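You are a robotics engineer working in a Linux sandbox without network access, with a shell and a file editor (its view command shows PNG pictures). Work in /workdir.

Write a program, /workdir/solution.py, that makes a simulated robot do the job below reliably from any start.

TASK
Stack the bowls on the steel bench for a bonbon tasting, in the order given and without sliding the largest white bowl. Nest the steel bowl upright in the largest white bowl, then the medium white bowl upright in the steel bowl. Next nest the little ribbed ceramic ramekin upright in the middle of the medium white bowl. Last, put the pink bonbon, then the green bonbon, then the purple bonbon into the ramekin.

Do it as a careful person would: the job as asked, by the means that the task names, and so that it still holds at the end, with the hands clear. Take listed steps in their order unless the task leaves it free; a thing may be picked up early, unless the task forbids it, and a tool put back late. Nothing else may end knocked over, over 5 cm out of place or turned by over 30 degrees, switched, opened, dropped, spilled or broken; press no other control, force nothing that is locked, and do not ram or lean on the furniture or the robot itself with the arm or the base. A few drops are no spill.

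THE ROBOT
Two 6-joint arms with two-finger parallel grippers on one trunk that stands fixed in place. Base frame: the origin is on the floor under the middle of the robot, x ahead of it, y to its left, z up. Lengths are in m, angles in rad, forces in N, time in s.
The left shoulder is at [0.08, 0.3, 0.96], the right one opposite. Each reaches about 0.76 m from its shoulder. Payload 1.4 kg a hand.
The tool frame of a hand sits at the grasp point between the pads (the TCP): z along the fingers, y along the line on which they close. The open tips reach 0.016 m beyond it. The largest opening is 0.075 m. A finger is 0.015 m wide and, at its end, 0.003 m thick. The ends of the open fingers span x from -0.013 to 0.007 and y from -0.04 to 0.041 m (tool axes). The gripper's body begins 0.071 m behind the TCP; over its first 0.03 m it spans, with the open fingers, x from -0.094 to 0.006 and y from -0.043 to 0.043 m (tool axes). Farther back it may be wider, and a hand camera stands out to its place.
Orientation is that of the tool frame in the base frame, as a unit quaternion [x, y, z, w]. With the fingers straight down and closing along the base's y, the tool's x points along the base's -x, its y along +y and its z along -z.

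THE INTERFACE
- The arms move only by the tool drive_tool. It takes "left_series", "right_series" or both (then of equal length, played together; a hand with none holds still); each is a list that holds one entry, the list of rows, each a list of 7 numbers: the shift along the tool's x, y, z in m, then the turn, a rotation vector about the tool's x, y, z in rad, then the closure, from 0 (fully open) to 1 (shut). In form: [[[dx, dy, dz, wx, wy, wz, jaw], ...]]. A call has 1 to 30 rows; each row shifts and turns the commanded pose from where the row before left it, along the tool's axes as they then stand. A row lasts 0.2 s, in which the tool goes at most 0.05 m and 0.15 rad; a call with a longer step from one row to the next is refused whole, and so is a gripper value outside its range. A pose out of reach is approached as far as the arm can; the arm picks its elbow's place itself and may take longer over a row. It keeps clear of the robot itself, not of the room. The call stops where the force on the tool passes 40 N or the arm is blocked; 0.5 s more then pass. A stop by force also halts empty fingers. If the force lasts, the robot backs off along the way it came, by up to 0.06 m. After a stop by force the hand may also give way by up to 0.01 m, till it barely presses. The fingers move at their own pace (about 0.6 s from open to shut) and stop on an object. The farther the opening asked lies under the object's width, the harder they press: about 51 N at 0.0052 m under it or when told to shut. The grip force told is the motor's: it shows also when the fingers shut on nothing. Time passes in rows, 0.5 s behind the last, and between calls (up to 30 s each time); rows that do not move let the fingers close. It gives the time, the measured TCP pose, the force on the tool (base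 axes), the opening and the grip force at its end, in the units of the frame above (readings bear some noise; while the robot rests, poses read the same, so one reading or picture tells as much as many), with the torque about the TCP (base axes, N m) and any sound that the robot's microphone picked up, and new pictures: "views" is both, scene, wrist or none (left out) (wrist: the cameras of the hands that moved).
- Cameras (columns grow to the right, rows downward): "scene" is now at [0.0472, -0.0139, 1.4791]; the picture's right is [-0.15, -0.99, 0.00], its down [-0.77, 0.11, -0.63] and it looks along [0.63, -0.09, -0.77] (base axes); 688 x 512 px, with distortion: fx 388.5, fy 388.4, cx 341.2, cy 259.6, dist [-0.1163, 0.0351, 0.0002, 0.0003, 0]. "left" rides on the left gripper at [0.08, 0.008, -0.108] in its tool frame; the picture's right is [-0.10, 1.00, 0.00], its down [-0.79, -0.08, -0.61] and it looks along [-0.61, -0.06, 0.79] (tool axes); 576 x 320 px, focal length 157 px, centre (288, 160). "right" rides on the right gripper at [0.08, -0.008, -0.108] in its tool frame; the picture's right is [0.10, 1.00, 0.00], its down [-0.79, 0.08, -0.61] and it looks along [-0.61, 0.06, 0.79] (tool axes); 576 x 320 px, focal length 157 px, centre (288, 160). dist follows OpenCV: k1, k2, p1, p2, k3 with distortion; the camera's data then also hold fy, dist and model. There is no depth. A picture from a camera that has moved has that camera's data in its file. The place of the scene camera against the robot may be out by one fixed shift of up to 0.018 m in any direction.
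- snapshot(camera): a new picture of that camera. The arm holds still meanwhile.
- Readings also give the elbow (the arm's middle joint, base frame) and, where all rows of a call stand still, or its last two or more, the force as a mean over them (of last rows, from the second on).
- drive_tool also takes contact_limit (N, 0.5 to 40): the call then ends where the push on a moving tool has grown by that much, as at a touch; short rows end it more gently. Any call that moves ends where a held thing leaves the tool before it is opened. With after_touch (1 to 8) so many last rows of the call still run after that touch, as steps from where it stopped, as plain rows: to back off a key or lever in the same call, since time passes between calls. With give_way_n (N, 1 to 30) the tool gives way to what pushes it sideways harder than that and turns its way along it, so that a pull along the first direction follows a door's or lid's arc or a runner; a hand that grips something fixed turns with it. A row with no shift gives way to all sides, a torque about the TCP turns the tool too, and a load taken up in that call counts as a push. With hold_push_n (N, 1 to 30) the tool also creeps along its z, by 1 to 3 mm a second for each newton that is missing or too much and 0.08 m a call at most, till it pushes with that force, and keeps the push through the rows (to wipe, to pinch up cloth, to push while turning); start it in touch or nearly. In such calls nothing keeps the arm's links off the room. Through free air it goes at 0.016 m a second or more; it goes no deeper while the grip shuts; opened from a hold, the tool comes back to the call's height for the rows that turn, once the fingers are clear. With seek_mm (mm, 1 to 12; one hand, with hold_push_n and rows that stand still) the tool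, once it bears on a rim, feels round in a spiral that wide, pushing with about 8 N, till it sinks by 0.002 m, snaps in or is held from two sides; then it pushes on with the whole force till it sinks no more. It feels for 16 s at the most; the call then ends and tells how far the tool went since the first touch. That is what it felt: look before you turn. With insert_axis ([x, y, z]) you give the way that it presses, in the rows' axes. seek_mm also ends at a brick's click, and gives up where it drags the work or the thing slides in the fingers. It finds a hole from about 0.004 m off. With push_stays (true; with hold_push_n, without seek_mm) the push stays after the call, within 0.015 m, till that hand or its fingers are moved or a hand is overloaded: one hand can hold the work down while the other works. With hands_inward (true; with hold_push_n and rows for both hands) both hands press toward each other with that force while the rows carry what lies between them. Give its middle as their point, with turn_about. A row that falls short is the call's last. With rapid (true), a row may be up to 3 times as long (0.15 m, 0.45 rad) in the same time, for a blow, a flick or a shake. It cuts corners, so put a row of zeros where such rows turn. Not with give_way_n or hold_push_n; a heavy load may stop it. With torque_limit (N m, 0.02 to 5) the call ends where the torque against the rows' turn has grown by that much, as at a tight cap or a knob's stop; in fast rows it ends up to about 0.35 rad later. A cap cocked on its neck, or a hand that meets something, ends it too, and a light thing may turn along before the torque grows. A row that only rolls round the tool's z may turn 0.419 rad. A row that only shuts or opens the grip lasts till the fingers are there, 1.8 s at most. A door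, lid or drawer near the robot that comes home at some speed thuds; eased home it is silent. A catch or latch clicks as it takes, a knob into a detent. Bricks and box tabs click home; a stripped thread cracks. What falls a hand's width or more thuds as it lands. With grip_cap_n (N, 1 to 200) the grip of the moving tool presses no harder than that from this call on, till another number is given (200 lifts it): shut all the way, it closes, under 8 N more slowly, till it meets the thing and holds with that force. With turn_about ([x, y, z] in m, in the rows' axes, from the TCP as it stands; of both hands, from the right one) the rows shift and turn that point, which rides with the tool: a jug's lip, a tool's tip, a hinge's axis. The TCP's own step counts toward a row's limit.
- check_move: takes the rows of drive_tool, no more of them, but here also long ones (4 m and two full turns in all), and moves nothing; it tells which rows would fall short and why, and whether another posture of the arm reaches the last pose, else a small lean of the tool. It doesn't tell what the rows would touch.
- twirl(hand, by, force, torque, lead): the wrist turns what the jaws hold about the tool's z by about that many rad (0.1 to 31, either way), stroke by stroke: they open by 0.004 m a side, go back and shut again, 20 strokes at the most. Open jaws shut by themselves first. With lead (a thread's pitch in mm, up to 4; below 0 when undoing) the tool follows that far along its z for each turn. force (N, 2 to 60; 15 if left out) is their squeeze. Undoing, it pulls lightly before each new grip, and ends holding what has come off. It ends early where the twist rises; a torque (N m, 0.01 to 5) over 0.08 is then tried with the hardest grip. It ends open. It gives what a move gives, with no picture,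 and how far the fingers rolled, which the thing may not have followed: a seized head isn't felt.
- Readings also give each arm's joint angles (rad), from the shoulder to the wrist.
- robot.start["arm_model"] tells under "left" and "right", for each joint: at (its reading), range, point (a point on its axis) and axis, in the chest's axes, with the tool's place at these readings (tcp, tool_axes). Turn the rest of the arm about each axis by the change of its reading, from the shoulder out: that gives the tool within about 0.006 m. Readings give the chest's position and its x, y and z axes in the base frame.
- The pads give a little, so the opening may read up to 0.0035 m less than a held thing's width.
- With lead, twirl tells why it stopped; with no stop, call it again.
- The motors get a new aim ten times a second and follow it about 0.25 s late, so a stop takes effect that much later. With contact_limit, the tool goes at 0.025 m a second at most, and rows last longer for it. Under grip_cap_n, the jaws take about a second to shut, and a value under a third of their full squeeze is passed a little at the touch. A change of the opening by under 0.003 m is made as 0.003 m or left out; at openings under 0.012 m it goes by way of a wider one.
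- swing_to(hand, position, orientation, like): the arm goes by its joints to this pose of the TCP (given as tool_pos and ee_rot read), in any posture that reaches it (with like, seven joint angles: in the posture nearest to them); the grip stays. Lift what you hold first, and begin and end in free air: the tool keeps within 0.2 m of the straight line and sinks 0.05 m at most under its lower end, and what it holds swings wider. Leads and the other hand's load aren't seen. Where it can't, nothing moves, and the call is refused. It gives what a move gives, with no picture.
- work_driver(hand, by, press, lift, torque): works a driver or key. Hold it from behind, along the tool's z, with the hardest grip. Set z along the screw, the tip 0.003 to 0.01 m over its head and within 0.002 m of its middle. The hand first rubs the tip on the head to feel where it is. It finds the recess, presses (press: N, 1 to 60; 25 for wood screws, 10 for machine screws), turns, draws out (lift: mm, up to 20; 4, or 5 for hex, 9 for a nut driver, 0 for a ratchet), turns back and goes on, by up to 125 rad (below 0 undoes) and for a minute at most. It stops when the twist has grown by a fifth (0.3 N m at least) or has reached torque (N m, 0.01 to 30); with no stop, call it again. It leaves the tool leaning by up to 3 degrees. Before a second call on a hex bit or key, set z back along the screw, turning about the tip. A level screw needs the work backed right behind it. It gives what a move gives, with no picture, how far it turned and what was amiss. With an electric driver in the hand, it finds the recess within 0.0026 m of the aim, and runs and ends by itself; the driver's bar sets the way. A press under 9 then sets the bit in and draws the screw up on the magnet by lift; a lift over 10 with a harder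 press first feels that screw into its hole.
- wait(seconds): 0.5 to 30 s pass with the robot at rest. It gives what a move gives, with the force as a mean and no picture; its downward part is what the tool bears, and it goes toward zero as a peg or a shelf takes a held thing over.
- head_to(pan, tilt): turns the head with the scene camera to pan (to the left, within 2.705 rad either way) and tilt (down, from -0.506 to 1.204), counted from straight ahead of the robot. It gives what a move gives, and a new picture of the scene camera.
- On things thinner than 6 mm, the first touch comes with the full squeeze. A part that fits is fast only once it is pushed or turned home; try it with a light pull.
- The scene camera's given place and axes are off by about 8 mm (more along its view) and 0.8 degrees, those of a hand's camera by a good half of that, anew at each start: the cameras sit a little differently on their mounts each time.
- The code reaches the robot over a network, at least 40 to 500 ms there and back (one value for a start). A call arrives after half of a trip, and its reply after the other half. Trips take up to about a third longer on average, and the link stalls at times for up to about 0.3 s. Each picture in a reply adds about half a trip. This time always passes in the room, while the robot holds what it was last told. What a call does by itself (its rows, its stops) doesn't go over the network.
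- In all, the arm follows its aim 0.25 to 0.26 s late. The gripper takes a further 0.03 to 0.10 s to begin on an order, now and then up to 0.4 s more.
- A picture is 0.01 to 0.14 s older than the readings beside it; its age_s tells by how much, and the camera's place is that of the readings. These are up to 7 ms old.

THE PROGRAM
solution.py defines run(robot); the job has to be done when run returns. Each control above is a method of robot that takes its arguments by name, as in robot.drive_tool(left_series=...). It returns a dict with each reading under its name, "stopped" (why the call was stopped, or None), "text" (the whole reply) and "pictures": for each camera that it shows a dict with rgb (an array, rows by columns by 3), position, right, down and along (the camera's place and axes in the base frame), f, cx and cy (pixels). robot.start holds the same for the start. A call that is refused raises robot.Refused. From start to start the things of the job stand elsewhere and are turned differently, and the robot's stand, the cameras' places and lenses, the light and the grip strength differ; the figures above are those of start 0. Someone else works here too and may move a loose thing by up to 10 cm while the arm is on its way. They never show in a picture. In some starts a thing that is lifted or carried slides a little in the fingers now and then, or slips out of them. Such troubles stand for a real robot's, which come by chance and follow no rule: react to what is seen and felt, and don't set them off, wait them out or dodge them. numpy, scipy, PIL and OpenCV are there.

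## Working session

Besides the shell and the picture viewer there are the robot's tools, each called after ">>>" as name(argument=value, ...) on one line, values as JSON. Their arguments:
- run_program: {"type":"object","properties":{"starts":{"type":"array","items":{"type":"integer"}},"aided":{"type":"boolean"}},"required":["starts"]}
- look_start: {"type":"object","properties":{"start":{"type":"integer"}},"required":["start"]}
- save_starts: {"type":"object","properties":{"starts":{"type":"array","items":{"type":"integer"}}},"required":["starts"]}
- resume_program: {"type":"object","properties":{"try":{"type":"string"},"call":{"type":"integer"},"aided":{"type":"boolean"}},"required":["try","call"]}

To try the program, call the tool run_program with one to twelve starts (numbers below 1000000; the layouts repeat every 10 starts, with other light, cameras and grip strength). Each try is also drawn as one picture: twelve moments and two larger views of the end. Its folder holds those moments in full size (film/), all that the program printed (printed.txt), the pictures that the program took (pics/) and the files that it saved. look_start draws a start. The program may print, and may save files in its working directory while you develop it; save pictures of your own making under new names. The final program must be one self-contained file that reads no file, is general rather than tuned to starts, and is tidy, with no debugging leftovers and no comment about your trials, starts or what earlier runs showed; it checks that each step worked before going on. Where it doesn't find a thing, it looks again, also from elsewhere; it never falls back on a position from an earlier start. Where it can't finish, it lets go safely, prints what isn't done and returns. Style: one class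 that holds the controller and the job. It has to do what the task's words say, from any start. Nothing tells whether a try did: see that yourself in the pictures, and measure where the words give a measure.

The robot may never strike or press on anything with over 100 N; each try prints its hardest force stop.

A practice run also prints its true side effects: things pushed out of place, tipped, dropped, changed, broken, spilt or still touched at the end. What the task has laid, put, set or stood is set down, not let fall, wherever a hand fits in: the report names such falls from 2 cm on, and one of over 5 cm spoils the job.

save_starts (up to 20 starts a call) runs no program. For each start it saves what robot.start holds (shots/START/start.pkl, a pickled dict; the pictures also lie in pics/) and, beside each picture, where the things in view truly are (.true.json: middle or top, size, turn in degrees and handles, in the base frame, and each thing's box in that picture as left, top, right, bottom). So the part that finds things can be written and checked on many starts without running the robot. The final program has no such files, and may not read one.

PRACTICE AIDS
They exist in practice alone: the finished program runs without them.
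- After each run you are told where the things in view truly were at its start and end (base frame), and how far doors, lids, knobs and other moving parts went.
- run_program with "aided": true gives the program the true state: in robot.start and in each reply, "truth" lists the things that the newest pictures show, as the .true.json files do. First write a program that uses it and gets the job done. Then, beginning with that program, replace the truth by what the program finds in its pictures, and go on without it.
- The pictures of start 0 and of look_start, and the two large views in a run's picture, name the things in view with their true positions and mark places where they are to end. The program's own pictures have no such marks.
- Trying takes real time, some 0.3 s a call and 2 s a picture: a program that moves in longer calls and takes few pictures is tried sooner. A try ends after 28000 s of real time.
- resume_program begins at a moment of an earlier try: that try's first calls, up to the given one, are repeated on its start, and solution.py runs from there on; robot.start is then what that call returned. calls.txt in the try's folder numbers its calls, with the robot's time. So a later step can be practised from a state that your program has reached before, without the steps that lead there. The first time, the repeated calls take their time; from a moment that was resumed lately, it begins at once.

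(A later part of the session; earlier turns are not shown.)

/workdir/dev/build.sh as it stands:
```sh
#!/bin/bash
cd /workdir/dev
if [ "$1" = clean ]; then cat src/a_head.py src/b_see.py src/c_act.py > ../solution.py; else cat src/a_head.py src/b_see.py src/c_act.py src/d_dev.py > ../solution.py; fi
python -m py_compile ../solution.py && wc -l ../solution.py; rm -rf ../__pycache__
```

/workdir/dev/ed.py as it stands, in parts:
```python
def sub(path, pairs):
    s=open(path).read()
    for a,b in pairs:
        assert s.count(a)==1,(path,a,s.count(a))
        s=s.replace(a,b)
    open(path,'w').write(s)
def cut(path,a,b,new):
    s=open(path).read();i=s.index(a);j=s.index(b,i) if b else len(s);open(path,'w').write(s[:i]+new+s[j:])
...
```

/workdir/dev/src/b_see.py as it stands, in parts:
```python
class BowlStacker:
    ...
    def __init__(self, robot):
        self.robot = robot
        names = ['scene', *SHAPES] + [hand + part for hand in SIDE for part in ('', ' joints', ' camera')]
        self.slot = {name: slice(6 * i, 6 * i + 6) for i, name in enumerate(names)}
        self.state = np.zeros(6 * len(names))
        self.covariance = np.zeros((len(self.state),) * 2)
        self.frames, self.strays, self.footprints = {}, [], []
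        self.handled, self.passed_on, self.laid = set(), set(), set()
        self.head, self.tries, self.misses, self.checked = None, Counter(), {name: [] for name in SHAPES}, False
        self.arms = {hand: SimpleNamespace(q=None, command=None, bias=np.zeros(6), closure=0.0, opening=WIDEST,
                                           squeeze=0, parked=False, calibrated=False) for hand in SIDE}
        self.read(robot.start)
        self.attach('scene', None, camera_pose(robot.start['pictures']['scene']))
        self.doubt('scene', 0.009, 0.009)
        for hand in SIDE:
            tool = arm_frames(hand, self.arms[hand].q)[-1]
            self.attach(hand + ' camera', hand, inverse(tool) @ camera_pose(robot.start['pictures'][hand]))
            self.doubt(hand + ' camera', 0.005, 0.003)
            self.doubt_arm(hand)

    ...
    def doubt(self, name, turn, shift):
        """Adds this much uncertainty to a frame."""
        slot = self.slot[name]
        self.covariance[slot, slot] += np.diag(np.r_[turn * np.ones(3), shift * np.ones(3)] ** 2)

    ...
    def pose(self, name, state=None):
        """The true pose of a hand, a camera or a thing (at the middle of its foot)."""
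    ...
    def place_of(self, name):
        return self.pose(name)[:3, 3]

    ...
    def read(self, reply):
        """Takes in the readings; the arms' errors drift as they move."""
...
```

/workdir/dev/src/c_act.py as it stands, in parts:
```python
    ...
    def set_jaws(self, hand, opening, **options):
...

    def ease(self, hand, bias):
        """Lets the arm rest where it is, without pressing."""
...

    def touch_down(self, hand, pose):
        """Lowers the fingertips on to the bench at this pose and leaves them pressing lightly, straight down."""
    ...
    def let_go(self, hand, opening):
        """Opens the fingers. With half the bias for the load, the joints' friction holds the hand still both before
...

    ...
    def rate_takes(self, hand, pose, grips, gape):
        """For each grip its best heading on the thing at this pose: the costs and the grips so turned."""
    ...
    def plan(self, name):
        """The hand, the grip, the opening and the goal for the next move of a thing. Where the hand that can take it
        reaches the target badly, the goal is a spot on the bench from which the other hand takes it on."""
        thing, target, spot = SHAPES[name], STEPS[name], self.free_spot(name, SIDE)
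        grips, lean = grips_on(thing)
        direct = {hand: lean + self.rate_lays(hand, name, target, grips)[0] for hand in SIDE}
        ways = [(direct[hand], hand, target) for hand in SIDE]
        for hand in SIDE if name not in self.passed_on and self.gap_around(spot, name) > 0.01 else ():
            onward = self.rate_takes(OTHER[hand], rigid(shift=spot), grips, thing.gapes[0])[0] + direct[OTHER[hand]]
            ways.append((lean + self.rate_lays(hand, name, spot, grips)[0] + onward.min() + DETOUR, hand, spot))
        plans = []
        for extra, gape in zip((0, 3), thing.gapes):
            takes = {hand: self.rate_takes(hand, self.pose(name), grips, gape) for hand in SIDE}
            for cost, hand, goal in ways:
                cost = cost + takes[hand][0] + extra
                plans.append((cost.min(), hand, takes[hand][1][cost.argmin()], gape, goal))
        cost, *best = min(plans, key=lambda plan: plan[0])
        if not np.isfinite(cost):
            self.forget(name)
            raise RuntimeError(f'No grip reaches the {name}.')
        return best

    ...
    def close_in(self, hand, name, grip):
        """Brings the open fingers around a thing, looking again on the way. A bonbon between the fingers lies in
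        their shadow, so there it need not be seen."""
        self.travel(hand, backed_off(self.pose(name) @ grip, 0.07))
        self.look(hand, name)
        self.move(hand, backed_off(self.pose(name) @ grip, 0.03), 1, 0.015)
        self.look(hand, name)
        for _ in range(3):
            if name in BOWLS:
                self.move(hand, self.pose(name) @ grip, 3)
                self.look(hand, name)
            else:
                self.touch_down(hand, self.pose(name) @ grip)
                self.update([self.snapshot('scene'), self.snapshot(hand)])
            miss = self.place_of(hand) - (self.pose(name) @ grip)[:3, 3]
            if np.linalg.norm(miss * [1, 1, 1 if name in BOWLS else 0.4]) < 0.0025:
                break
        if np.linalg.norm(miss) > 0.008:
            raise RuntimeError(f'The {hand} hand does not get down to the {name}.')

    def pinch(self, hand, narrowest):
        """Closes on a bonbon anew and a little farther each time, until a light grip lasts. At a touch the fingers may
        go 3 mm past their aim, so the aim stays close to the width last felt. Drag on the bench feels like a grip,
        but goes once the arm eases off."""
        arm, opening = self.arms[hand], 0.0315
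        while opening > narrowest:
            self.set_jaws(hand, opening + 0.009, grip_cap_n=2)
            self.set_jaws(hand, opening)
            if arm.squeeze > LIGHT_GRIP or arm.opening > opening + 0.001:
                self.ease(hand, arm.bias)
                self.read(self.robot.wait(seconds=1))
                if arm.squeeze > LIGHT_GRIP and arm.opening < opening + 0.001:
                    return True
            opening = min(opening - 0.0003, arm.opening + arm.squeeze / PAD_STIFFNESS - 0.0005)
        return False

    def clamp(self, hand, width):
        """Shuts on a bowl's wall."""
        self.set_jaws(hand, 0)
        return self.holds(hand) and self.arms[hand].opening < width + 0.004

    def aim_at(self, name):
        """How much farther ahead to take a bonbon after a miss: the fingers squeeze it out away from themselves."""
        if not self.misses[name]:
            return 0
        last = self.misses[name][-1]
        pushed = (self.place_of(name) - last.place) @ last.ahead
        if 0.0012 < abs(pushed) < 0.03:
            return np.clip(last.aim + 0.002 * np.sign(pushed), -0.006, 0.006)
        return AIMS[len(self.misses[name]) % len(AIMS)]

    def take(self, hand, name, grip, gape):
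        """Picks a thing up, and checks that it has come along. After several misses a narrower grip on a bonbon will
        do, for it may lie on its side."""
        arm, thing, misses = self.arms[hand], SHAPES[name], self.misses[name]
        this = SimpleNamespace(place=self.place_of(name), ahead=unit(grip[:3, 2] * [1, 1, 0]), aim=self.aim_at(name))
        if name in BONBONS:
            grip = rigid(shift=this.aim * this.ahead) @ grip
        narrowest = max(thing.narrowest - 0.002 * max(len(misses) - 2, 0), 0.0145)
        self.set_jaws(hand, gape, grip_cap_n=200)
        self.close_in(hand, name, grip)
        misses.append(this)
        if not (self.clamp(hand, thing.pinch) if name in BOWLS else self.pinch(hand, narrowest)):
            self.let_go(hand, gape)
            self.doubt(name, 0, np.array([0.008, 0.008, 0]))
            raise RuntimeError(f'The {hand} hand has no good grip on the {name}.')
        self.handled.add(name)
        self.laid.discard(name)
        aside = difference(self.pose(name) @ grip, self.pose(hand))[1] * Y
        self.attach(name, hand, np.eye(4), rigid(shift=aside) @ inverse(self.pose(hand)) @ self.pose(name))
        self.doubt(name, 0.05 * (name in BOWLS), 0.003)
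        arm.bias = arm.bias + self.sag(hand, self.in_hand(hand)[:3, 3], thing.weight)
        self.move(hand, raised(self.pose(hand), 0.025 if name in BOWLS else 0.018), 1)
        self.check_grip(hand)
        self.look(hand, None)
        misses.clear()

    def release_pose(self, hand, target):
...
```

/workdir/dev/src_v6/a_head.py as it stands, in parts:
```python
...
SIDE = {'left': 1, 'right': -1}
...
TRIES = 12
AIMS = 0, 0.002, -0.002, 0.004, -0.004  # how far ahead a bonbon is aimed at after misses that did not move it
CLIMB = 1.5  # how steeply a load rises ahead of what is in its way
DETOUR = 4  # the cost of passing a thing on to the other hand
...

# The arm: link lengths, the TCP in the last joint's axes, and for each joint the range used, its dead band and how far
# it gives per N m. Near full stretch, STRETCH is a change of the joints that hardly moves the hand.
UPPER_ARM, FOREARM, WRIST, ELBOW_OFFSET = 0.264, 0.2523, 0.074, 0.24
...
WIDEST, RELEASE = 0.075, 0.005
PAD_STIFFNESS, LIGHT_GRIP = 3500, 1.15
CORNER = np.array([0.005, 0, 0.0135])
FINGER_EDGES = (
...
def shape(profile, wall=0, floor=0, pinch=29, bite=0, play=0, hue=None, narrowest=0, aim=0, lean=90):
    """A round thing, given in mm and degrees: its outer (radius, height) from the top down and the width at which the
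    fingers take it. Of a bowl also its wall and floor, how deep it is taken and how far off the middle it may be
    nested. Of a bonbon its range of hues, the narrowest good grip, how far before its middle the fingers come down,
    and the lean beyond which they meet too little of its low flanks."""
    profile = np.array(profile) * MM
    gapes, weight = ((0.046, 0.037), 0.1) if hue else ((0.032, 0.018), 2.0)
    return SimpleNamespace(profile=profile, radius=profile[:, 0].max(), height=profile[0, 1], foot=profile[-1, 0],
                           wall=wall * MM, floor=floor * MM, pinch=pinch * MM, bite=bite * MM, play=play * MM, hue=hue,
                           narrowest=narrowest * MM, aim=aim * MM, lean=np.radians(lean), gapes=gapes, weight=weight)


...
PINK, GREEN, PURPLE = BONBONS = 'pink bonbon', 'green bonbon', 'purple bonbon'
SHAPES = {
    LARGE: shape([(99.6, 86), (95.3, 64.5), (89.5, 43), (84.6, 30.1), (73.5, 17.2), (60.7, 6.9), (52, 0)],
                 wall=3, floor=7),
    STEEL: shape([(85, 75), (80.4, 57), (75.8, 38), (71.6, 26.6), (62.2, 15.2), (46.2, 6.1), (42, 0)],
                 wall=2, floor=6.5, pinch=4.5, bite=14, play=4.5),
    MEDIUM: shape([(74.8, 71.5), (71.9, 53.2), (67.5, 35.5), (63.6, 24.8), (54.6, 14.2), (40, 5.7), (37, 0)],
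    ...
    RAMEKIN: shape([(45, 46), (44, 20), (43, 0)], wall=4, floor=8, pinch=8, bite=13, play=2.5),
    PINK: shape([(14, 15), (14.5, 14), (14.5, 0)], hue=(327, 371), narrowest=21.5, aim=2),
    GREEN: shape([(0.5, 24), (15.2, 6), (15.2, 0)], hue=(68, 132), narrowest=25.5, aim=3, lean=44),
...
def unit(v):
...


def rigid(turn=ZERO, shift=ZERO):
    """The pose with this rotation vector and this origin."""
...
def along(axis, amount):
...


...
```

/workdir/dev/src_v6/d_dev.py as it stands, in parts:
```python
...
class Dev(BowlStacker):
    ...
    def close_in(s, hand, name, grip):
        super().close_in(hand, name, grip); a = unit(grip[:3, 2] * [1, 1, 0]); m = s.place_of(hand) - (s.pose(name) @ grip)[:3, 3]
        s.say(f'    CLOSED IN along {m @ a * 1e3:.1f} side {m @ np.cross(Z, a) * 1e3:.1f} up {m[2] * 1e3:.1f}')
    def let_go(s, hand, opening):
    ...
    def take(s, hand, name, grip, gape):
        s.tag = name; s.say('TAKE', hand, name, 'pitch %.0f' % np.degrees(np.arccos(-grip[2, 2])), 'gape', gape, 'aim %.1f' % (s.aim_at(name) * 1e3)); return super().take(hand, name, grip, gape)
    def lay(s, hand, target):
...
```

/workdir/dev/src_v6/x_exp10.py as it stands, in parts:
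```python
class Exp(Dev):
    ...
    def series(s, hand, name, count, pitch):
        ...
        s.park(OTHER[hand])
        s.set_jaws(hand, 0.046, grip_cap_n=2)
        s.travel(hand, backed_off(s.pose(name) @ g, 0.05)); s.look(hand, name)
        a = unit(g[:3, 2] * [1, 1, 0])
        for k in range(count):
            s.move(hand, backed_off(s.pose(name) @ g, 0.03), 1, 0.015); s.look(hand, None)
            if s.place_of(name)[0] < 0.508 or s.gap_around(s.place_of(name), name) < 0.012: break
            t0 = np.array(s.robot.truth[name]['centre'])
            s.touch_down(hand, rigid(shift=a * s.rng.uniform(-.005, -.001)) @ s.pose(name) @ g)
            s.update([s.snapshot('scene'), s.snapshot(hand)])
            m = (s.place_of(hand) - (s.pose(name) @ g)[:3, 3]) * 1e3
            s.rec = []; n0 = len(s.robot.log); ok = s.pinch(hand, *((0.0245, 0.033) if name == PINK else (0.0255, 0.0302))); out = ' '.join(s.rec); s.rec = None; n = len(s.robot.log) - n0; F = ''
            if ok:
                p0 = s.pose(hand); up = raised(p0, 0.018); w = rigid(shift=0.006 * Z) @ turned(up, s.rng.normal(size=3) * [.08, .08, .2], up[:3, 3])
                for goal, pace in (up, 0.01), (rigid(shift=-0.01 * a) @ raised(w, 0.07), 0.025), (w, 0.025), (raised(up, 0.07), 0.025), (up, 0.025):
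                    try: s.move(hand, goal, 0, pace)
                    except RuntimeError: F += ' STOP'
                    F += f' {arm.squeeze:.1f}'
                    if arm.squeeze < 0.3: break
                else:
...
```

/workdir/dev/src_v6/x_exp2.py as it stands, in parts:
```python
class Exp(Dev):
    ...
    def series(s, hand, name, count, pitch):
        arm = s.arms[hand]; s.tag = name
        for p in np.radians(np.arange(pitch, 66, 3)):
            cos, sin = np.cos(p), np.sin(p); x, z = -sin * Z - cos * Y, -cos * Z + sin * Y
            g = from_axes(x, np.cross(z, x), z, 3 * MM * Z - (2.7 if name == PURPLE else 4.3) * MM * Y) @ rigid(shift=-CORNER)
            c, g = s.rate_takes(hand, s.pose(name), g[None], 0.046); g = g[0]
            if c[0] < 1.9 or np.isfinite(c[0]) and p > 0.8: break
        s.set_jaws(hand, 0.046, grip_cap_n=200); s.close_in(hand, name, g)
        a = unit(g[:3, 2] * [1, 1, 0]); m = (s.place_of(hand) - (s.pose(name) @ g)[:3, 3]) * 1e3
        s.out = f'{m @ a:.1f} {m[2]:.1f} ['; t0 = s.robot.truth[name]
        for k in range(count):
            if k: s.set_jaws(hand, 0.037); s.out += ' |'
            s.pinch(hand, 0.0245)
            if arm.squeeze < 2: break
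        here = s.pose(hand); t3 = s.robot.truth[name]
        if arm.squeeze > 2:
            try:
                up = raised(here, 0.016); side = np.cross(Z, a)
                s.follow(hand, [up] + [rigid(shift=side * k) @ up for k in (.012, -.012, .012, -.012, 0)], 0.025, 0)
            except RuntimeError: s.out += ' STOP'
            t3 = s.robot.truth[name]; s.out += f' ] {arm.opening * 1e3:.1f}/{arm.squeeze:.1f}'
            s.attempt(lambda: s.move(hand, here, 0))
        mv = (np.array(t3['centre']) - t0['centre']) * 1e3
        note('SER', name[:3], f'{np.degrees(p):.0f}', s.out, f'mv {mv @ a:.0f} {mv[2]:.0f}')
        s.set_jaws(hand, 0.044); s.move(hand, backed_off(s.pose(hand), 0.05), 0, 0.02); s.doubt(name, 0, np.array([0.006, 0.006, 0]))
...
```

```bash
cd /workdir/dev; python - <<'E'
from ed import *
cut(C,'    def pinch(self, hand, narrowest):','    def clamp(','''    def pinch(self, hand, narrowest):
        """Closes on a bonbon anew and at most a mm farther each time, until a light grip lasts. Under a cap the fingers
        go in steps of 3 mm, or at first of 1 mm, until they are near their aim: asked for 4.2 mm, they go 4 or 6 mm.
        Drag on the bench feels like a grip, but goes once the arm eases off."""
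        arm, reached = self.arms[hand], 0.0345
        for _ in range(90):
            self.set_jaws(hand, reached + 0.005)
            self.set_jaws(hand, max(arm.opening - 0.0042, reached + 0.0004), grip_cap_n=2)
            if arm.squeeze > LIGHT_GRIP:
                self.ease(hand, arm.bias)
                self.read(self.robot.wait(seconds=1))
                if arm.squeeze > LIGHT_GRIP and arm.opening < reached + 0.0004:
                    return True
            reached = min(reached, arm.opening)
            if reached < narrowest:
                break
        return False

''')
cut(C,'    def aim_at(self, name):','        self.handled.add(name)','''    def next_trial(self, hand, name, grip):
        """How far ahead to take a bonbon, and how narrow a grip will do. In a miss the fingers squeeze it out away from
        themselves, so the aim follows it; if it has stayed in its place, it may lie on its side."""
        miss, thing = self.misses.get(name), SHAPES[name]
        trial = SimpleNamespace(hand=hand, place=self.place_of(name), ahead=unit(grip[:3, 2] * [1, 1, 0]), aim=0,
                                narrowest=thing.narrowest)
        if miss and name in BONBONS:
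            pushed = (trial.place - miss.place) @ miss.ahead
            if abs(pushed) < 0.0015:
                trial.narrowest = max(miss.narrowest - 0.004, 0.0135)
            elif abs(pushed) < 0.03 and hand == miss.hand:
                trial.aim = np.clip(miss.aim + 0.0016 * np.sign(pushed), -0.005, 0.005)
        return trial

    def take(self, hand, name, grip, gape):
        """Picks a thing up, and checks that it has come along."""
        arm, thing, trial = self.arms[hand], SHAPES[name], self.next_trial(hand, name, grip)
        grip = rigid(shift=trial.aim * trial.ahead) @ grip
        self.set_jaws(hand, gape, grip_cap_n=200)
        trial.aim += self.close_in(hand, name, grip) @ trial.ahead
        self.misses[name] = trial
        if not (self.clamp(hand, thing.pinch) if name in BOWLS else self.pinch(hand, trial.narrowest)):
            self.let_go(hand, gape)
            self.doubt(name, 0, np.array([0.008, 0.008, 0]))
            raise RuntimeError(f'The {hand} hand has no good grip on the {name}.')
''')
sub(C,[("        misses.clear()\n","        del self.misses[name]\n"),
('''"""Brings the open fingers around a thing, looking again on the way. A bonbon between the fingers lies in
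        their shadow, so there it need not be seen."""''','''"""Brings the open fingers around a thing, looking again on the way, and gives the error that is left. A bonbon
        between the fingers lies in their shadow, so there it need not be seen."""'''),
('''            raise RuntimeError(f'The {hand} hand does not get down to the {name}.')
''','''            raise RuntimeError(f'The {hand} hand does not get down to the {name}.')
        return error
'''),
("            miss = self.place_of(hand) - (self.pose(name) @ grip)[:3, 3]\n            if np.linalg.norm(miss * [1, 1, 1 if name in BOWLS else 0.4]) < 0.0025:","            error = self.place_of(hand) - (self.pose(name) @ grip)[:3, 3]\n            if np.linalg.norm(error * [1, 1, 1 if name in BOWLS else 0.4]) < 0.0025:"),
("        if np.linalg.norm(miss) > 0.008:","        if np.linalg.norm(error) > 0.008:"),
("""        for extra, gape in zip((0, 3), thing.gapes):
            takes = {hand: self.rate_takes(hand, self.pose(name), grips, gape) for hand in SIDE}
""","""        for extra, gape, short in thing.takes:
            takes = {hand: self.rate_takes(hand, self.pose(name), rigid(shift=-short * Y) @ grips, gape)
                     for hand in SIDE}
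"""),
("grips, thing.gapes[0])[0]","grips, thing.takes[0][1])[0]")])
sub(B,[("Counter(), {name: [] for name in SHAPES}, False","Counter(), {}, False")])
sub(A,[("AIMS = 0, 0.002, -0.002, 0.004, -0.004  # how far ahead a bonbon is aimed at after misses that did not move it\n",""),
("PAD_STIFFNESS, LIGHT_GRIP = 3500, 1.15\n","LIGHT_GRIP = 1.15\n"),
("    gapes, weight = ((0.046, 0.037), 0.1) if hue else ((0.032, 0.018), 2.0)\n","    takes, weight = (BONBON_TAKES, 0.1) if hue else (BOWL_TAKES, 2.0)\n"),
("gapes=gapes","takes=takes"),
("narrowest=21.5, aim=2)","narrowest=21.5, aim=-1)"),
("""
# The arm: link lengths""","""
# Ways to take a thing where room is short: the extra cost, the opening, and how far short of their aim the fingers stay.
BOWL_TAKES = (0, 0.032, 0), (3, 0.018, 0)
BONBON_TAKES = (0, 0.046, 0), (3, 0.039, 0), (12, 0.039, 0.004)

# The arm: link lengths""")])
sub(D,[("'aim %.1f' % (s.aim_at(name) * 1e3)","'aim %.1f' % (s.next_trial(hand, name, grip).aim * 1e3), 'narrowest %.1f' % (s.next_trial(hand, name, grip).narrowest * 1e3)"),
("super().close_in(hand, name, grip); a =","r = super().close_in(hand, name, grip); a ="),
("up {m[2] * 1e3:.1f}')","up {m[2] * 1e3:.1f}'); return r")])
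s=open('src/x_exp10.py').read()
s=s.replace("rigid(shift=a * s.rng.uniform(-.005, -.001))","rigid(shift=a * (s.rng.uniform(-.002, .002) - SHAPES[name].aim))")
s=s.replace("s.pinch(hand, *((0.0245, 0.033) if name == PINK else (0.0255, 0.0302)))","s.pinch(hand, 0.0245)")
s=s.replace("            s.touch_down(","            s.set_jaws(hand, 0.046, grip_cap_n=200)\n            s.touch_down(")
s=s.replace("            if ok:\n","            if ok:\n                if s.rng.random() < .5: arm.closure = 1 - arm.opening / WIDEST; F += ' R'\n")
open('src/x_exp11.py','w').write(s)
E
cat src/a_head.py src/b_see.py src/c_act.py src/d_dev.py src/x_exp11.py > ../solution.py; python -m py_compile ../solution.py; rm -rf ../__pycache__; grep -n "PAD_STIFF\|gapes\|AIMS\|aim_at" src/[abcd]_*.py; awk 'length>120 {print FILENAME": "FNR}' src/[abc]_*.py
```

```text
src/a_head.py: 29
```

>>> run_program(starts=[33,35,36,37,31,38], aided=true)

```text
start 33: the program ran to its end; ended at 738 s after 541 calls; force stops 0; side effects: none; picture: runs/036_start33/film.png
truly, at the start (base frame, m): mixing bowl middle [0.675, -0.392, 0.938], turned 83.0 degrees; mixing bowl middle [0.584, -0.062, 0.943], turned 102.0 degrees; weighing bowl middle [0.64, 0.16, 0.935], turned 0.0 degrees; ramekin middle [0.587, 0.397, 0.923], turned -20.0 degrees; heart bonbon middle [0.601, -0.262, 0.907], turned 163.0 degrees; pointed bonbon middle [0.599, 0.286, 0.912], turned 10.0 degrees; domed bonbon middle [0.518, 0.139, 0.909], turned 81.0 degrees; round bonbon middle [0.6, 0.48, 0.91], turned 0.0 degrees; domed bonbon middle [0.829, 0.385, 0.913], turned -100.0 degrees
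truly, at the end (base frame, m): mixing bowl middle [0.675, -0.392, 0.938], turned 83.0 degrees; mixing bowl middle [0.584, -0.062, 0.943], turned 102.0 degrees; weighing bowl middle [0.64, 0.16, 0.935], turned 0.0 degrees; ramekin middle [0.587, 0.397, 0.923], turned -20.0 degrees; heart bonbon middle [0.601, -0.261, 0.907], turned 173.0 degrees; pointed bonbon middle [0.619, 0.241, 0.912], turned 25.0 degrees; domed bonbon middle [0.513, 0.143, 0.909], turned 78.0 degrees; round bonbon middle [0.6, 0.48, 0.91], turned 0.0 degrees

start 35: the program ran to its end; ended at 1107 s after 825 calls; force stops 0; side effects: none; picture: runs/036_start35/film.png
truly, at the start (base frame, m): mixing bowl middle [0.582, -0.401, 0.938], turned -88.0 degrees; mixing bowl middle [0.64, -0.11, 0.943], turned 0.0 degrees; weighing bowl middle [0.67, 0.11, 0.935], turned -167.0 degrees; ramekin middle [0.678, 0.277, 0.923], turned 56.0 degrees; heart bonbon middle [0.531, -0.272, 0.907], turned 165.0 degrees; domed bonbon middle [0.533, 0.119, 0.909], turned -101.0 degrees; round bonbon middle [0.6, 0.43, 0.91], turned 0.0 degrees; domed bonbon middle [0.829, 0.335, 0.913], turned -100.0 degrees; domed bonbon middle [0.828, 0.397, 0.913], turned -105.0 degrees
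truly, at the end (base frame, m): mixing bowl middle [0.582, -0.401, 0.938], turned -88.0 degrees; mixing bowl middle [0.64, -0.11, 0.943], turned 0.0 degrees; weighing bowl middle [0.67, 0.11, 0.935], turned -167.0 degrees; ramekin middle [0.678, 0.277, 0.923], turned 56.0 degrees; heart bonbon middle [0.532, -0.271, 0.907], turned 162.0 degrees; pointed bonbon middle [0.552, 0.319, 0.912], turned 7.0 degrees; domed bonbon middle [0.536, 0.11, 0.909], turned -108.0 degrees; round bonbon middle [0.6, 0.43, 0.91], turned 0.0 degrees

start 36: the program ran to its end; ended at 883 s after 636 calls; force stops 0; side effects: none; picture: runs/036_start36/film.png
truly, at the start (base frame, m): mixing bowl middle [0.677, -0.273, 0.938], turned -109.0 degrees; mixing bowl middle [0.64, -0.01, 0.943], turned 0.0 degrees; weighing bowl middle [0.67, 0.207, 0.935], turned 66.0 degrees; ramekin middle [0.61, 0.399, 0.923], turned 179.0 degrees; heart bonbon middle [0.633, -0.135, 0.907], turned 0.0 degrees; pointed bonbon middle [0.513, 0.17, 0.912], turned 179.0 degrees; domed bonbon middle [0.525, 0.124, 0.909], turned -177.0 degrees; round bonbon middle [0.6, 0.53, 0.91], turned 0.0 degrees; open gift box middle [0.84, 0.28, 0.916], turned -90.0 degrees
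truly, at the end (base frame, m): mixing bowl middle [0.677, -0.273, 0.938], turned -109.0 degrees; mixing bowl middle [0.64, -0.01, 0.943], turned 0.0 degrees; weighing bowl middle [0.67, 0.207, 0.935], turned 66.0 degrees; ramekin middle [0.61, 0.399, 0.923], turned 179.0 degrees; heart bonbon middle [0.633, -0.135, 0.907], turned 0.0 degrees; pointed bonbon middle [0.512, 0.165, 0.912], turned 179.0 degrees; domed bonbon middle [0.52, 0.124, 0.909], turned -180.0 degrees; round bonbon middle [0.6, 0.53, 0.91], turned 0.0 degrees

start 37: the program ran to its end; ended at 1198 s after 670 calls; force stops 0; side effects: none; picture: runs/036_start37/film.png
truly, at the start (base frame, m): mixing bowl middle [0.707, -0.208, 0.938], turned -89.0 degrees; mixing bowl middle [0.69, -0.01, 0.943], turned 0.0 degrees; weighing bowl middle [0.722, 0.205, 0.935], turned -177.0 degrees; ramekin middle [0.74, 0.437, 0.923], turned -65.0 degrees; heart bonbon middle [0.575, -0.195, 0.907], turned 100.0 degrees; pointed bonbon middle [0.588, 0.367, 0.912], turned 32.0 degrees; domed bonbon middle [0.565, 0.123, 0.909], turned -16.0 degrees; round bonbon middle [0.65, 0.53, 0.91], turned 0.0 degrees
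truly, at the end (base frame, m): mixing bowl middle [0.707, -0.208, 0.938], turned -89.0 degrees; mixing bowl middle [0.69, -0.01, 0.943], turned 0.0 degrees; weighing bowl middle [0.722, 0.205, 0.935], turned -177.0 degrees; ramekin middle [0.74, 0.437, 0.923], turned -65.0 degrees; heart bonbon middle [0.569, -0.194, 0.907], turned 113.0 degrees; pointed bonbon middle [0.589, 0.356, 0.912], turned 34.0 degrees; domed bonbon middle [0.553, 0.121, 0.909], turned -10.0 degrees; round bonbon middle [0.65, 0.53, 0.91], turned 0.0 degrees

start 31: the program ran to its end; ended at 1280 s after 1168 calls; force stops 0; side effects: bonbon pistachio on the floor; picture: runs/036_start31/film.png
truly, at the start (base frame, m): mixing bowl middle [0.711, -0.399, 0.938], turned -163.0 degrees; mixing bowl middle [0.69, -0.06, 0.943], turned 0.0 degrees; weighing bowl middle [0.746, 0.182, 0.935], turned 87.0 degrees; ramekin middle [0.657, 0.369, 0.923], turned -126.0 degrees; heart bonbon middle [0.59, -0.182, 0.907], turned 0.0 degrees; pointed bonbon middle [0.566, 0.141, 0.912], turned -48.0 degrees; domed bonbon middle [0.627, 0.132, 0.909], turned 29.0 degrees; round bonbon middle [0.65, 0.48, 0.91], turned 0.0 degrees
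truly, at the end (base frame, m): mixing bowl middle [0.711, -0.399, 0.938], turned -163.0 degrees; mixing bowl middle [0.69, -0.06, 0.943], turned 0.0 degrees; weighing bowl middle [0.746, 0.182, 0.935], turned 87.0 degrees; ramekin middle [0.657, 0.369, 0.923], turned -126.0 degrees; heart bonbon middle [0.585, -0.18, 0.907], turned 3.0 degrees; domed bonbon middle [0.627, 0.126, 0.909], turned 29.0 degrees; round bonbon middle [0.65, 0.48, 0.91], turned 0.0 degrees

start 38: the program ran to its end; ended at 955 s after 710 calls; force stops 0; side effects: none; picture: runs/036_start38/film.png
truly, at the start (base frame, m): mixing bowl middle [0.722, -0.327, 0.938], turned -11.0 degrees; mixing bowl middle [0.647, -0.088, 0.943], turned 173.0 degrees; weighing bowl middle [0.713, 0.152, 0.935], turned -87.0 degrees; ramekin middle [0.682, 0.343, 0.923], turned 148.0 degrees; heart bonbon middle [0.562, -0.251, 0.907], turned -98.0 degrees; domed bonbon middle [0.598, 0.166, 0.909], turned -124.0 degrees; round bonbon middle [0.65, 0.48, 0.91], turned 0.0 degrees
truly, at the end (base frame, m): mixing bowl middle [0.786, -0.358, 0.938], turned -11.0 degrees; mixing bowl middle [0.647, -0.088, 0.943], turned 173.0 degrees; weighing bowl middle [0.713, 0.152, 0.935], turned -87.0 degrees; ramekin middle [0.682, 0.343, 0.923], turned 148.0 degrees; heart bonbon middle [0.561, -0.242, 0.907], turned -98.0 degrees; pointed bonbon middle [0.565, 0.347, 0.912], turned -6.0 degrees; domed bonbon middle [0.601, 0.148, 0.909], turned -119.0 degrees; round bonbon middle [0.65, 0.48, 0.91], turned 0.0 degrees
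```

```bash
cd /workdir/dev; ./build.sh; for d in ../runs/036_start*; do echo == ${d: -2}; grep -h "^TRY\|^ERR\|Trace" $d/dev.txt | cut -c5-230; done
```

```text
1491 ../solution.py
== 31
pur l 32 -4.0 -5.3 0 d0 n64 :  | 
pur l 32 -3.3 -5.6 0 d1 n62 : 35.6>36.0/1.3 | 
pur l 32 -5.8 -5.7 0 d-1 n86 :  | 
pur l 32 -1.6 -5.5 0 d1 n58 :  | 
pur l 32 -2.6 -5.4 0 d1 n116 : 39.5>39.8/0.7 35.6>36.0/1.2 26.7>25.2/1.3 26.7>25.2/0.7 | 
gre l 41 -1.3 -2.1 0 d5 n108 :  | 
gre l 41 -5.8 -2.9 1 d0 n56 : 25.7>24.1/1.6 25.7>24.1/1.1 25.7>24.1/1.3 |  R 0.0
gre l 41 -3.6 -3.0 1 d1 n78 : 28.1>26.5/1.6 28.1>26.5/1.0 28.1>26.5/0.7 26.7>25.2/1.2 26.7>25.2/1.9 26.7>25.2/1.2 |  1.4 1.6 0.9 1.4 2.1 1.4 z923t1
gre l 41 -4.5 -3.4 1 d0 n72 : 26.4>25.2/1.3 26.4>25.2/1.3 26.4>25.2/1.7 |  1.4 2.3 1.7 1.5 1.8 1.3 z923t1
gre l 41 -3.7 -3.8 0 d-132 n82 : 27.8>27.9/1.1 27.8>27.9/1.3 27.8>28.6/2.4 27.8>28.6/2.1 27.8>28.6/2.3 27.4>28.2/3.1 27.4>28.2/3.4 27.4>28.2/3.5 28.1>28.9/3.5 28.1>28.9/3.7 28.1>28.9/3.7 27.8>28.9/4.9 27.8>28.9/4.7 27.8>28.9/5
pin r 46 1.8 4.0 1 d-1 n20 : 29.8>28.2/1.0 28.8>27.5/1.9 28.8>27.5/2.3 28.8>27.5/1.7 |  R 1.9 2.0 1.8 1.9 1.4 1.4 z927t0
pin r 46 -0.6 4.0 1 d0 n22 : 29.5>27.9/0.9 28.4>27.2/2.2 28.4>27.2/2.5 28.4>27.2/1.8 |  1.8 2.6 2.1 2.6 2.7 2.5 z926t0
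pin r 46 -0.7 3.0 1 d-1 n20 : 29.1>27.5/0.7 28.4>26.9/2.9 28.4>26.9/2.7 28.4>26.9/1.9 |  R 2.3 2.6 2.6 2.6 2.0 2.4 z925t0
pin r 46 1.8 2.8 1 d0 n18 : 28.4>27.2/1.7 28.4>27.2/2.6 28.4>27.2/2.1 |  2.0 1.9 2.5 2.4 2.3 2.1 z927t0
== 33
pur l 32 -1.8 1.2 1 d-2 n80 : 35.7>36.4/2.9 29.1>27.6/1.6 29.1>27.6/2.2 29.1>27.6/2.0 |  2.6 1.2 1.7 2.3 1.9 2.0 z931t1
pur l 32 -3.8 1.4 1 d-3 n106 : 35.3>36.0/2.6 34.3>32.5/0.7 32.9>31.8/3.1 31.1>29.4/0.9 29.4>27.6/0.8 28.3>26.9/2.1 28.3>26.9/2.6 28.3>26.9/2.3 |  R 2.3 2.0 2.4 2.3 2.7 2.5 z928t1
The left arm stopped: stopped in row 1 (left hand): the held thing left the tool; the commanded pose is now the measured one
pin r 46 3.1 1.2 1 d-0 n20 : 30.1>28.3/1.1 29.1>27.6/2.0 29.1>27.6/2.1 29.1>27.6/2.5 |  2.8 1.9 2.4 2.4 2.3 2.3 z924t1
pin r 46 0.3 0.2 1 d0 n24 : 30.1>28.3/1.4 29.1>27.6/1.2 29.1>27.6/1.4 29.1>27.6/1.5 |  1.0 0.7 1.0 1.2 1.5 1.5 z926t0
pin r 46 0.3 -0.4 1 d-0 n72 : 35.3>35.7/1.3 29.7>28.0/1.6 29.7>28.0/1.3 29.7>28.0/1.3 |  0.9 1.6 1.9 1.3 1.2 1.5 z924t0
pin r 46 -0.7 -0.3 1 d1 n20 : 37.2>38.1/0.8 29.4>27.6/1.5 29.4>27.6/1.3 29.4>27.6/1.4 |  R 0.9 0.6 1.6 1.7 1.3 1.7 z924t0
== 35
pur l 32 -1.4 -1.7 1 d0 n18 : 29.7>28.0/0.8 28.7>27.3/3.1 28.7>27.3/3.2 28.7>27.3/2.6 |  R 2.6 2.1 2.3 2.3 2.1 2.5 z927t0
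pur l 32 -0.9 -2.2 1 d1 n26 : 29.7>28.0/0.7 28.7>27.3/2.2 28.7>27.3/3.0 28.7>27.3/2.7 |  R 2.0 2.6 2.2 2.1 3.0 2.1 z928t1
pur l 32 -1.3 -3.2 1 d4 n38 : 28.7>26.9/0.7 28.0>26.2/0.9 27.3>25.5/0.9 26.2>24.8/1.8 26.2>24.8/2.0 26.2>24.8/1.6 |  1.4 1.6 1.3 1.7 1.3 2.0 z925t0
pur l 32 -3.1 -3.9 1 d3 n32 : 26.6>25.2/1.1 25.9>24.5/1.7 25.9>24.5/1.2 25.9>24.5/1.2 |  1.9 1.3 2.0 1.7 1.9 0.9 z926t1
pur l 32 -3.2 -3.6 1 d2 n56 : 27.3>25.5/1.3 27.3>25.5/0.7 26.6>24.8/2.0 26.6>24.8/2.0 26.6>24.8/1.2 |  R 1.8 2.1 1.0 1.4 1.8 1.2 z926t1
gre l 41 0.5 -4.1 1 d1 n20 : 30.1>28.7/2.1 30.1>28.7/2.1 30.1>28.7/2.7 |  R 2.4 2.5 2.4 2.2 2.2 1.9 z931t0
gre l 41 -1.0 -2.4 1 d4 n30 : 26.6>24.8/1.1 25.9>24.5/2.5 25.9>24.5/2.7 25.9>24.5/2.8 |  2.7 3.0 2.7 2.8 2.2 2.2 z933t0
gre l 41 -2.4 -4.9 1 d3 n32 : 25.5>23.8/1.5 25.5>23.8/1.1 25.5>23.8/1.3 |  1.3 1.7 1.0 1.5 1.1 1.4 z930t1
gre l 41 -0.9 -4.7 1 d-1 n34 : 26.6>24.8/1.5 25.5>24.5/1.6 25.5>24.5/1.4 25.5>24.5/2.0 |  2.4 1.9 2.6 2.0 2.2 2.3 z930t0
gre l 41 -1.5 -4.0 1 d-0 n56 : 25.5>23.8/2.0 25.5>23.8/1.2 25.5>23.8/1.5 |  R 2.0 1.1 1.7 1.4 1.8 1.5 z933t0
pin r 46 -2.7 1.7 1 d1 n20 : 29.7>28.0/1.1 28.7>27.3/1.8 28.7>27.3/2.0 28.7>27.3/2.0 |  R 1.7 1.7 2.0 2.2 1.6 2.1 z923t0
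pin r 46 0.1 1.3 1 d-0 n32 : 33.2>33.3/0.7 33.2>31.5/0.9 28.7>27.3/1.3 28.7>27.3/0.9 28.7>27.3/1.0 28.0>26.6/2.6 28.0>26.6/2.9 28.0>26.6/3.0 |  3.0 2.9 2.9 3.3 2.6 2.6 z924t0
pin r 46 1.8 1.4 1 d-0 n60 : 33.6>33.9/0.7 29.1>27.3/0.8 28.0>26.6/2.7 28.0>26.6/2.7 28.0>26.6/3.0 |  R 2.7 2.0 3.0 3.0 2.3 2.2 z924t0
pin r 46 -0.0 1.3 1 d1 n20 : 28.0>26.6/2.2 28.0>26.6/2.5 28.0>26.6/2.2 |  2.6 2.0 2.4 2.0 2.4 2.5 z923t0
== 36
pur l 32 -1.8 -0.7 1 d1 n38 : 30.0>28.3/0.9 29.1>27.7/1.8 29.1>27.7/1.6 29.1>27.7/1.6 |  2.1 2.2 1.6 2.0 1.9 2.4 z924t0
pur l 32 -0.7 -0.5 1 d-2 n42 : 29.6>28.1/0.9 28.9>27.6/1.8 28.9>27.6/1.7 28.9>27.6/2.5 |  2.1 1.8 1.8 1.8 1.1 1.2 z927t0
pur l 32 -2.3 -0.1 1 d0 n18 : 28.9>27.6/1.6 28.9>27.6/1.3 28.9>27.6/1.8 |  1.4 1.5 1.9 1.7 1.7 1.3 z926t0
pur l 32 -2.8 -0.2 1 d-1 n30 : 35.1>35.5/0.8 29.2>27.7/1.5 29.2>27.7/2.1 29.2>27.7/1.9 |  1.4 1.6 2.2 1.8 0.9 1.0 z929t0
pur l 32 -2.8 0.1 1 d-0 n58 : 29.4>27.9/1.3 29.4>27.9/0.8 28.7>27.4/2.3 28.7>27.4/1.7 28.7>27.4/2.3 |  R 2.1 2.1 2.1 2.4 2.7 1.9 z925t1
gre l 41 -5.6 -1.1 1 d1 n30 : 29.2>27.7/2.0 29.2>27.7/0.9 29.2>27.7/1.7 |  1.5 1.4 2.0 2.1 1.9 2.0 z928t0
gre l 41 -0.5 -1.4 1 d0 n18 : 29.4>27.9/1.4 29.4>27.9/1.4 |  R 1.8 1.0 1.5 1.7 1.8 1.4 z929t0
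gre l 41 -1.2 -1.1 1 d1 n30 : 29.1>27.6/1.3 29.1>27.6/1.9 29.1>27.6/2.1 |  R 1.7 1.2 1.7 1.7 2.5 1.0 z926t0
gre l 41 -2.6 -1.4 1 d0 n18 : 29.6>28.1/1.2 29.6>28.1/0.9 29.6>28.1/1.4 |  0.3 0.9 0.7 1.1 0.8 1.0 z932t0
gre l 41 -1.9 -1.5 1 d1 n94 : 34.9>33.3/5.6 29.6>27.9/1.3 29.6>27.9/0.9 29.6>27.9/0.7 28.7>27.4/2.3 28.7>27.4/2.0 28.7>27.4/2.3 |  2.3 2.5 2.4 3.0 2.5 2.2 z932t0
== 37
pur l 32 -1.7 -0.7 1 d-1 n16 : 34.8>33.2/0.9 33.9>32.2/0.8 31.0>29.6/1.8 31.0>29.5/1.8 31.0>29.5/1.3 |  R 0.7 1.5 0.5 0.9 1.0 1.7 z930t1
pur l 32 -1.9 -1.5 1 d-1 n16 : 35.2>33.5/0.8 30.6>29.1/1.5 30.6>29.1/1.8 30.6>29.1/1.6 |  1.8 1.9 1.3 1.6 1.8 1.2 z929t0
pur l 32 -3.5 -1.6 1 d-1 n32 : 30.3>28.6/0.7 29.3>28.1/2.3 29.3>28.1/2.3 29.3>28.1/1.5 |  R 1.7 2.1 1.6 1.7 2.0 2.0 z928t0
pur l 32 -0.3 -1.0 1 d-1 n30 : 34.9>35.1/0.9 31.4>31.6/0.7 31.3>29.6/0.7 30.5>29.0/2.0 30.5>29.0/1.8 30.5>29.0/1.9 |  R 2.0 1.6 2.2 1.8 1.4 2.0 z929t1
pur l 32 -3.5 -0.9 1 d1 n16 : 29.9>28.5/1.5 29.9>28.5/1.9 29.9>28.5/2.0 |  1.2 1.3 1.7 1.8 2.0 1.6 z926t0
gre l 41 -0.5 -3.4 1 d2 n18 : 33.8>32.1/0.8 29.8>28.2/1.0 28.9>27.6/2.5 28.9>27.5/2.0 28.9>27.5/2.2 |  2.4 2.8 1.9 1.8 2.2 1.9 z931t1
gre l 41 -6.6 -2.4 0 d4 n68 :  | 
gre l 41 -2.4 -2.7 1 d-1 n22 : 28.8>27.4/2.4 28.8>27.3/1.7 28.8>27.3/2.1 |  2.1 2.0 2.3 2.0 2.0 1.9 z929t1
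gre l 41 -4.6 -2.2 1 d1 n16 : 29.2>27.8/1.2 29.2>27.8/0.9 29.2>27.8/1.4 |  R 1.4 1.3 0.7 1.2 0.6 1.0 z929t2
gre l 41 -4.7 -2.0 1 d1 n16 : 29.1>27.6/1.8 29.1>27.6/2.0 29.1>27.6/1.8 |  R 1.1 1.0 1.5 1.0 1.3 1.7 z932t1
pin r 46 -0.1 3.5 1 d-0 n14 : 29.4>27.8/1.9 29.4>27.8/1.6 29.4>27.8/1.4 |  0.9 1.7 1.5 0.9 1.4 1.2 z925t1
pin r 46 0.2 4.1 1 d-0 n16 : 29.3>27.8/1.5 29.3>27.8/1.9 29.3>27.8/1.2 |  1.6 1.8 1.9 1.5 1.6 1.3 z924t0
pin r 46 0.0 4.6 1 d-1 n18 : 29.5>28.1/1.7 29.5>28.1/1.8 29.5>28.1/1.3 |  R 2.0 2.3 1.8 1.6 1.6 1.6 z924t0
pin r 46 0.4 3.7 1 d1 n18 : 29.7>28.1/1.1 28.9>27.5/2.1 28.9>27.6/2.4 28.9>27.6/2.5 |  2.7 2.8 2.1 2.3 2.4 2.2 z917t1
== 38
pur l 32 -1.6 -1.6 1 d4 n54 : 30.2>28.5/0.8 29.5>27.8/1.9 29.5>27.8/0.7 29.5>27.8/0.8 28.7>27.0/1.3 27.6>26.3/0.9 26.9>25.5/1.5 26.9>25.5/0.8 26.9>25.5/1.3 |  R 0.0
pur l 32 -1.4 -1.8 1 d-3 n28 : 29.8>28.1/0.7 28.4>26.6/2.6 28.4>26.6/1.8 28.4>26.6/1.7 |  R 1.6 0.0
pur l 32 -4.1 -2.0 1 d9 n26 : 29.1>27.4/0.8 28.4>26.6/0.7 27.0>25.9/2.2 27.0>25.5/0.7 26.5>25.2/0.7 25.8>24.4/1.9 25.8>24.4/2.0 25.8>24.4/2.1 |  2.5 2.2 1.6 1.5 2.0 2.2 z924t1
pur l 32 -0.4 -2.7 1 d2 n22 : 28.0>26.6/1.6 28.0>26.6/1.8 28.0>26.6/1.7 |  2.3 1.5 1.8 1.7 1.5 1.5 z922t1
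pur l 32 -0.4 -3.1 1 d2 n28 : 28.4>26.6/0.7 27.6>25.9/1.0 26.9>25.2/2.3 26.9>25.2/1.6 26.9>25.2/2.1 |  1.3 2.1 1.7 2.3 2.3 2.1 z924t1
gre l 41 -2.2 -2.2 1 d2 n18 : 35.0>33.7/1.1 29.8>28.5/0.9 29.1>27.8/2.4 29.1>27.8/2.2 29.1>27.8/2.0 |  R 2.0 1.8 1.9 2.0 1.5 2.1 z930t0
gre l 41 -1.7 -1.9 1 d-0 n22 : 35.8>33.7/0.8 29.5>27.8/2.3 29.5>27.8/2.1 29.5>27.8/2.1 |  1.7 1.8 1.7 2.7 1.9 1.8 z928t0
gre l 41 -2.9 -1.4 1 d-2 n28 : 35.8>35.9/0.7 30.2>28.5/1.0 29.5>27.8/1.5 29.5>27.8/2.1 29.5>27.8/2.1 |  R 1.6 2.4 2.0 1.9 1.3 2.3 z931t0
gre l 41 -4.4 -2.0 1 d0 n18 : 39.5>40.0/0.8 29.8>28.1/1.4 29.8>28.1/0.9 29.8>28.1/1.3 |  1.0 0.8 0.4 0.6 1.1 1.6 z932t0
gre l 41 -1.6 -1.6 1 d-2 n22 : 29.5>27.8/1.8 29.5>27.8/2.0 29.5>27.8/1.3 |  1.8 1.6 2.3 1.1 1.6 0.9 z928t0
pin r 46 -0.4 0.2 1 d0 n20 : 35.8>33.7/0.9 34.7>32.9/1.0 31.0>29.6/1.1 30.2>28.9/2.2 30.2>28.9/1.5 30.2>28.9/1.4 |  R 1.6 1.8 1.7 2.1 1.7 1.3 z928t0
pin r 46 1.3 -0.2 1 d0 n32 : 35.8>34.4/0.7 34.7>33.3/2.7 30.6>29.2/1.2 30.6>29.2/1.2 30.6>29.2/1.3 |  R 1.3 1.0 1.4 1.6 1.4 1.4 z925t0
pin r 46 0.1 -0.1 1 d3 n14 : 32.1>30.0/0.8 31.0>29.2/1.1 29.8>28.5/2.6 29.8>28.5/2.3 29.8>28.5/2.0 |  2.7 2.4 1.9 2.1 2.6 2.3 z923t0
pin r 46 1.9 -0.5 1 d3 n20 : 31.7>30.0/0.7 30.6>29.2/0.9 29.8>28.5/3.4 29.8>28.5/2.3 29.8>28.5/2.3 |  R 2.3 2.4 2.4 2.6 2.7 2.7 z925t0
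```

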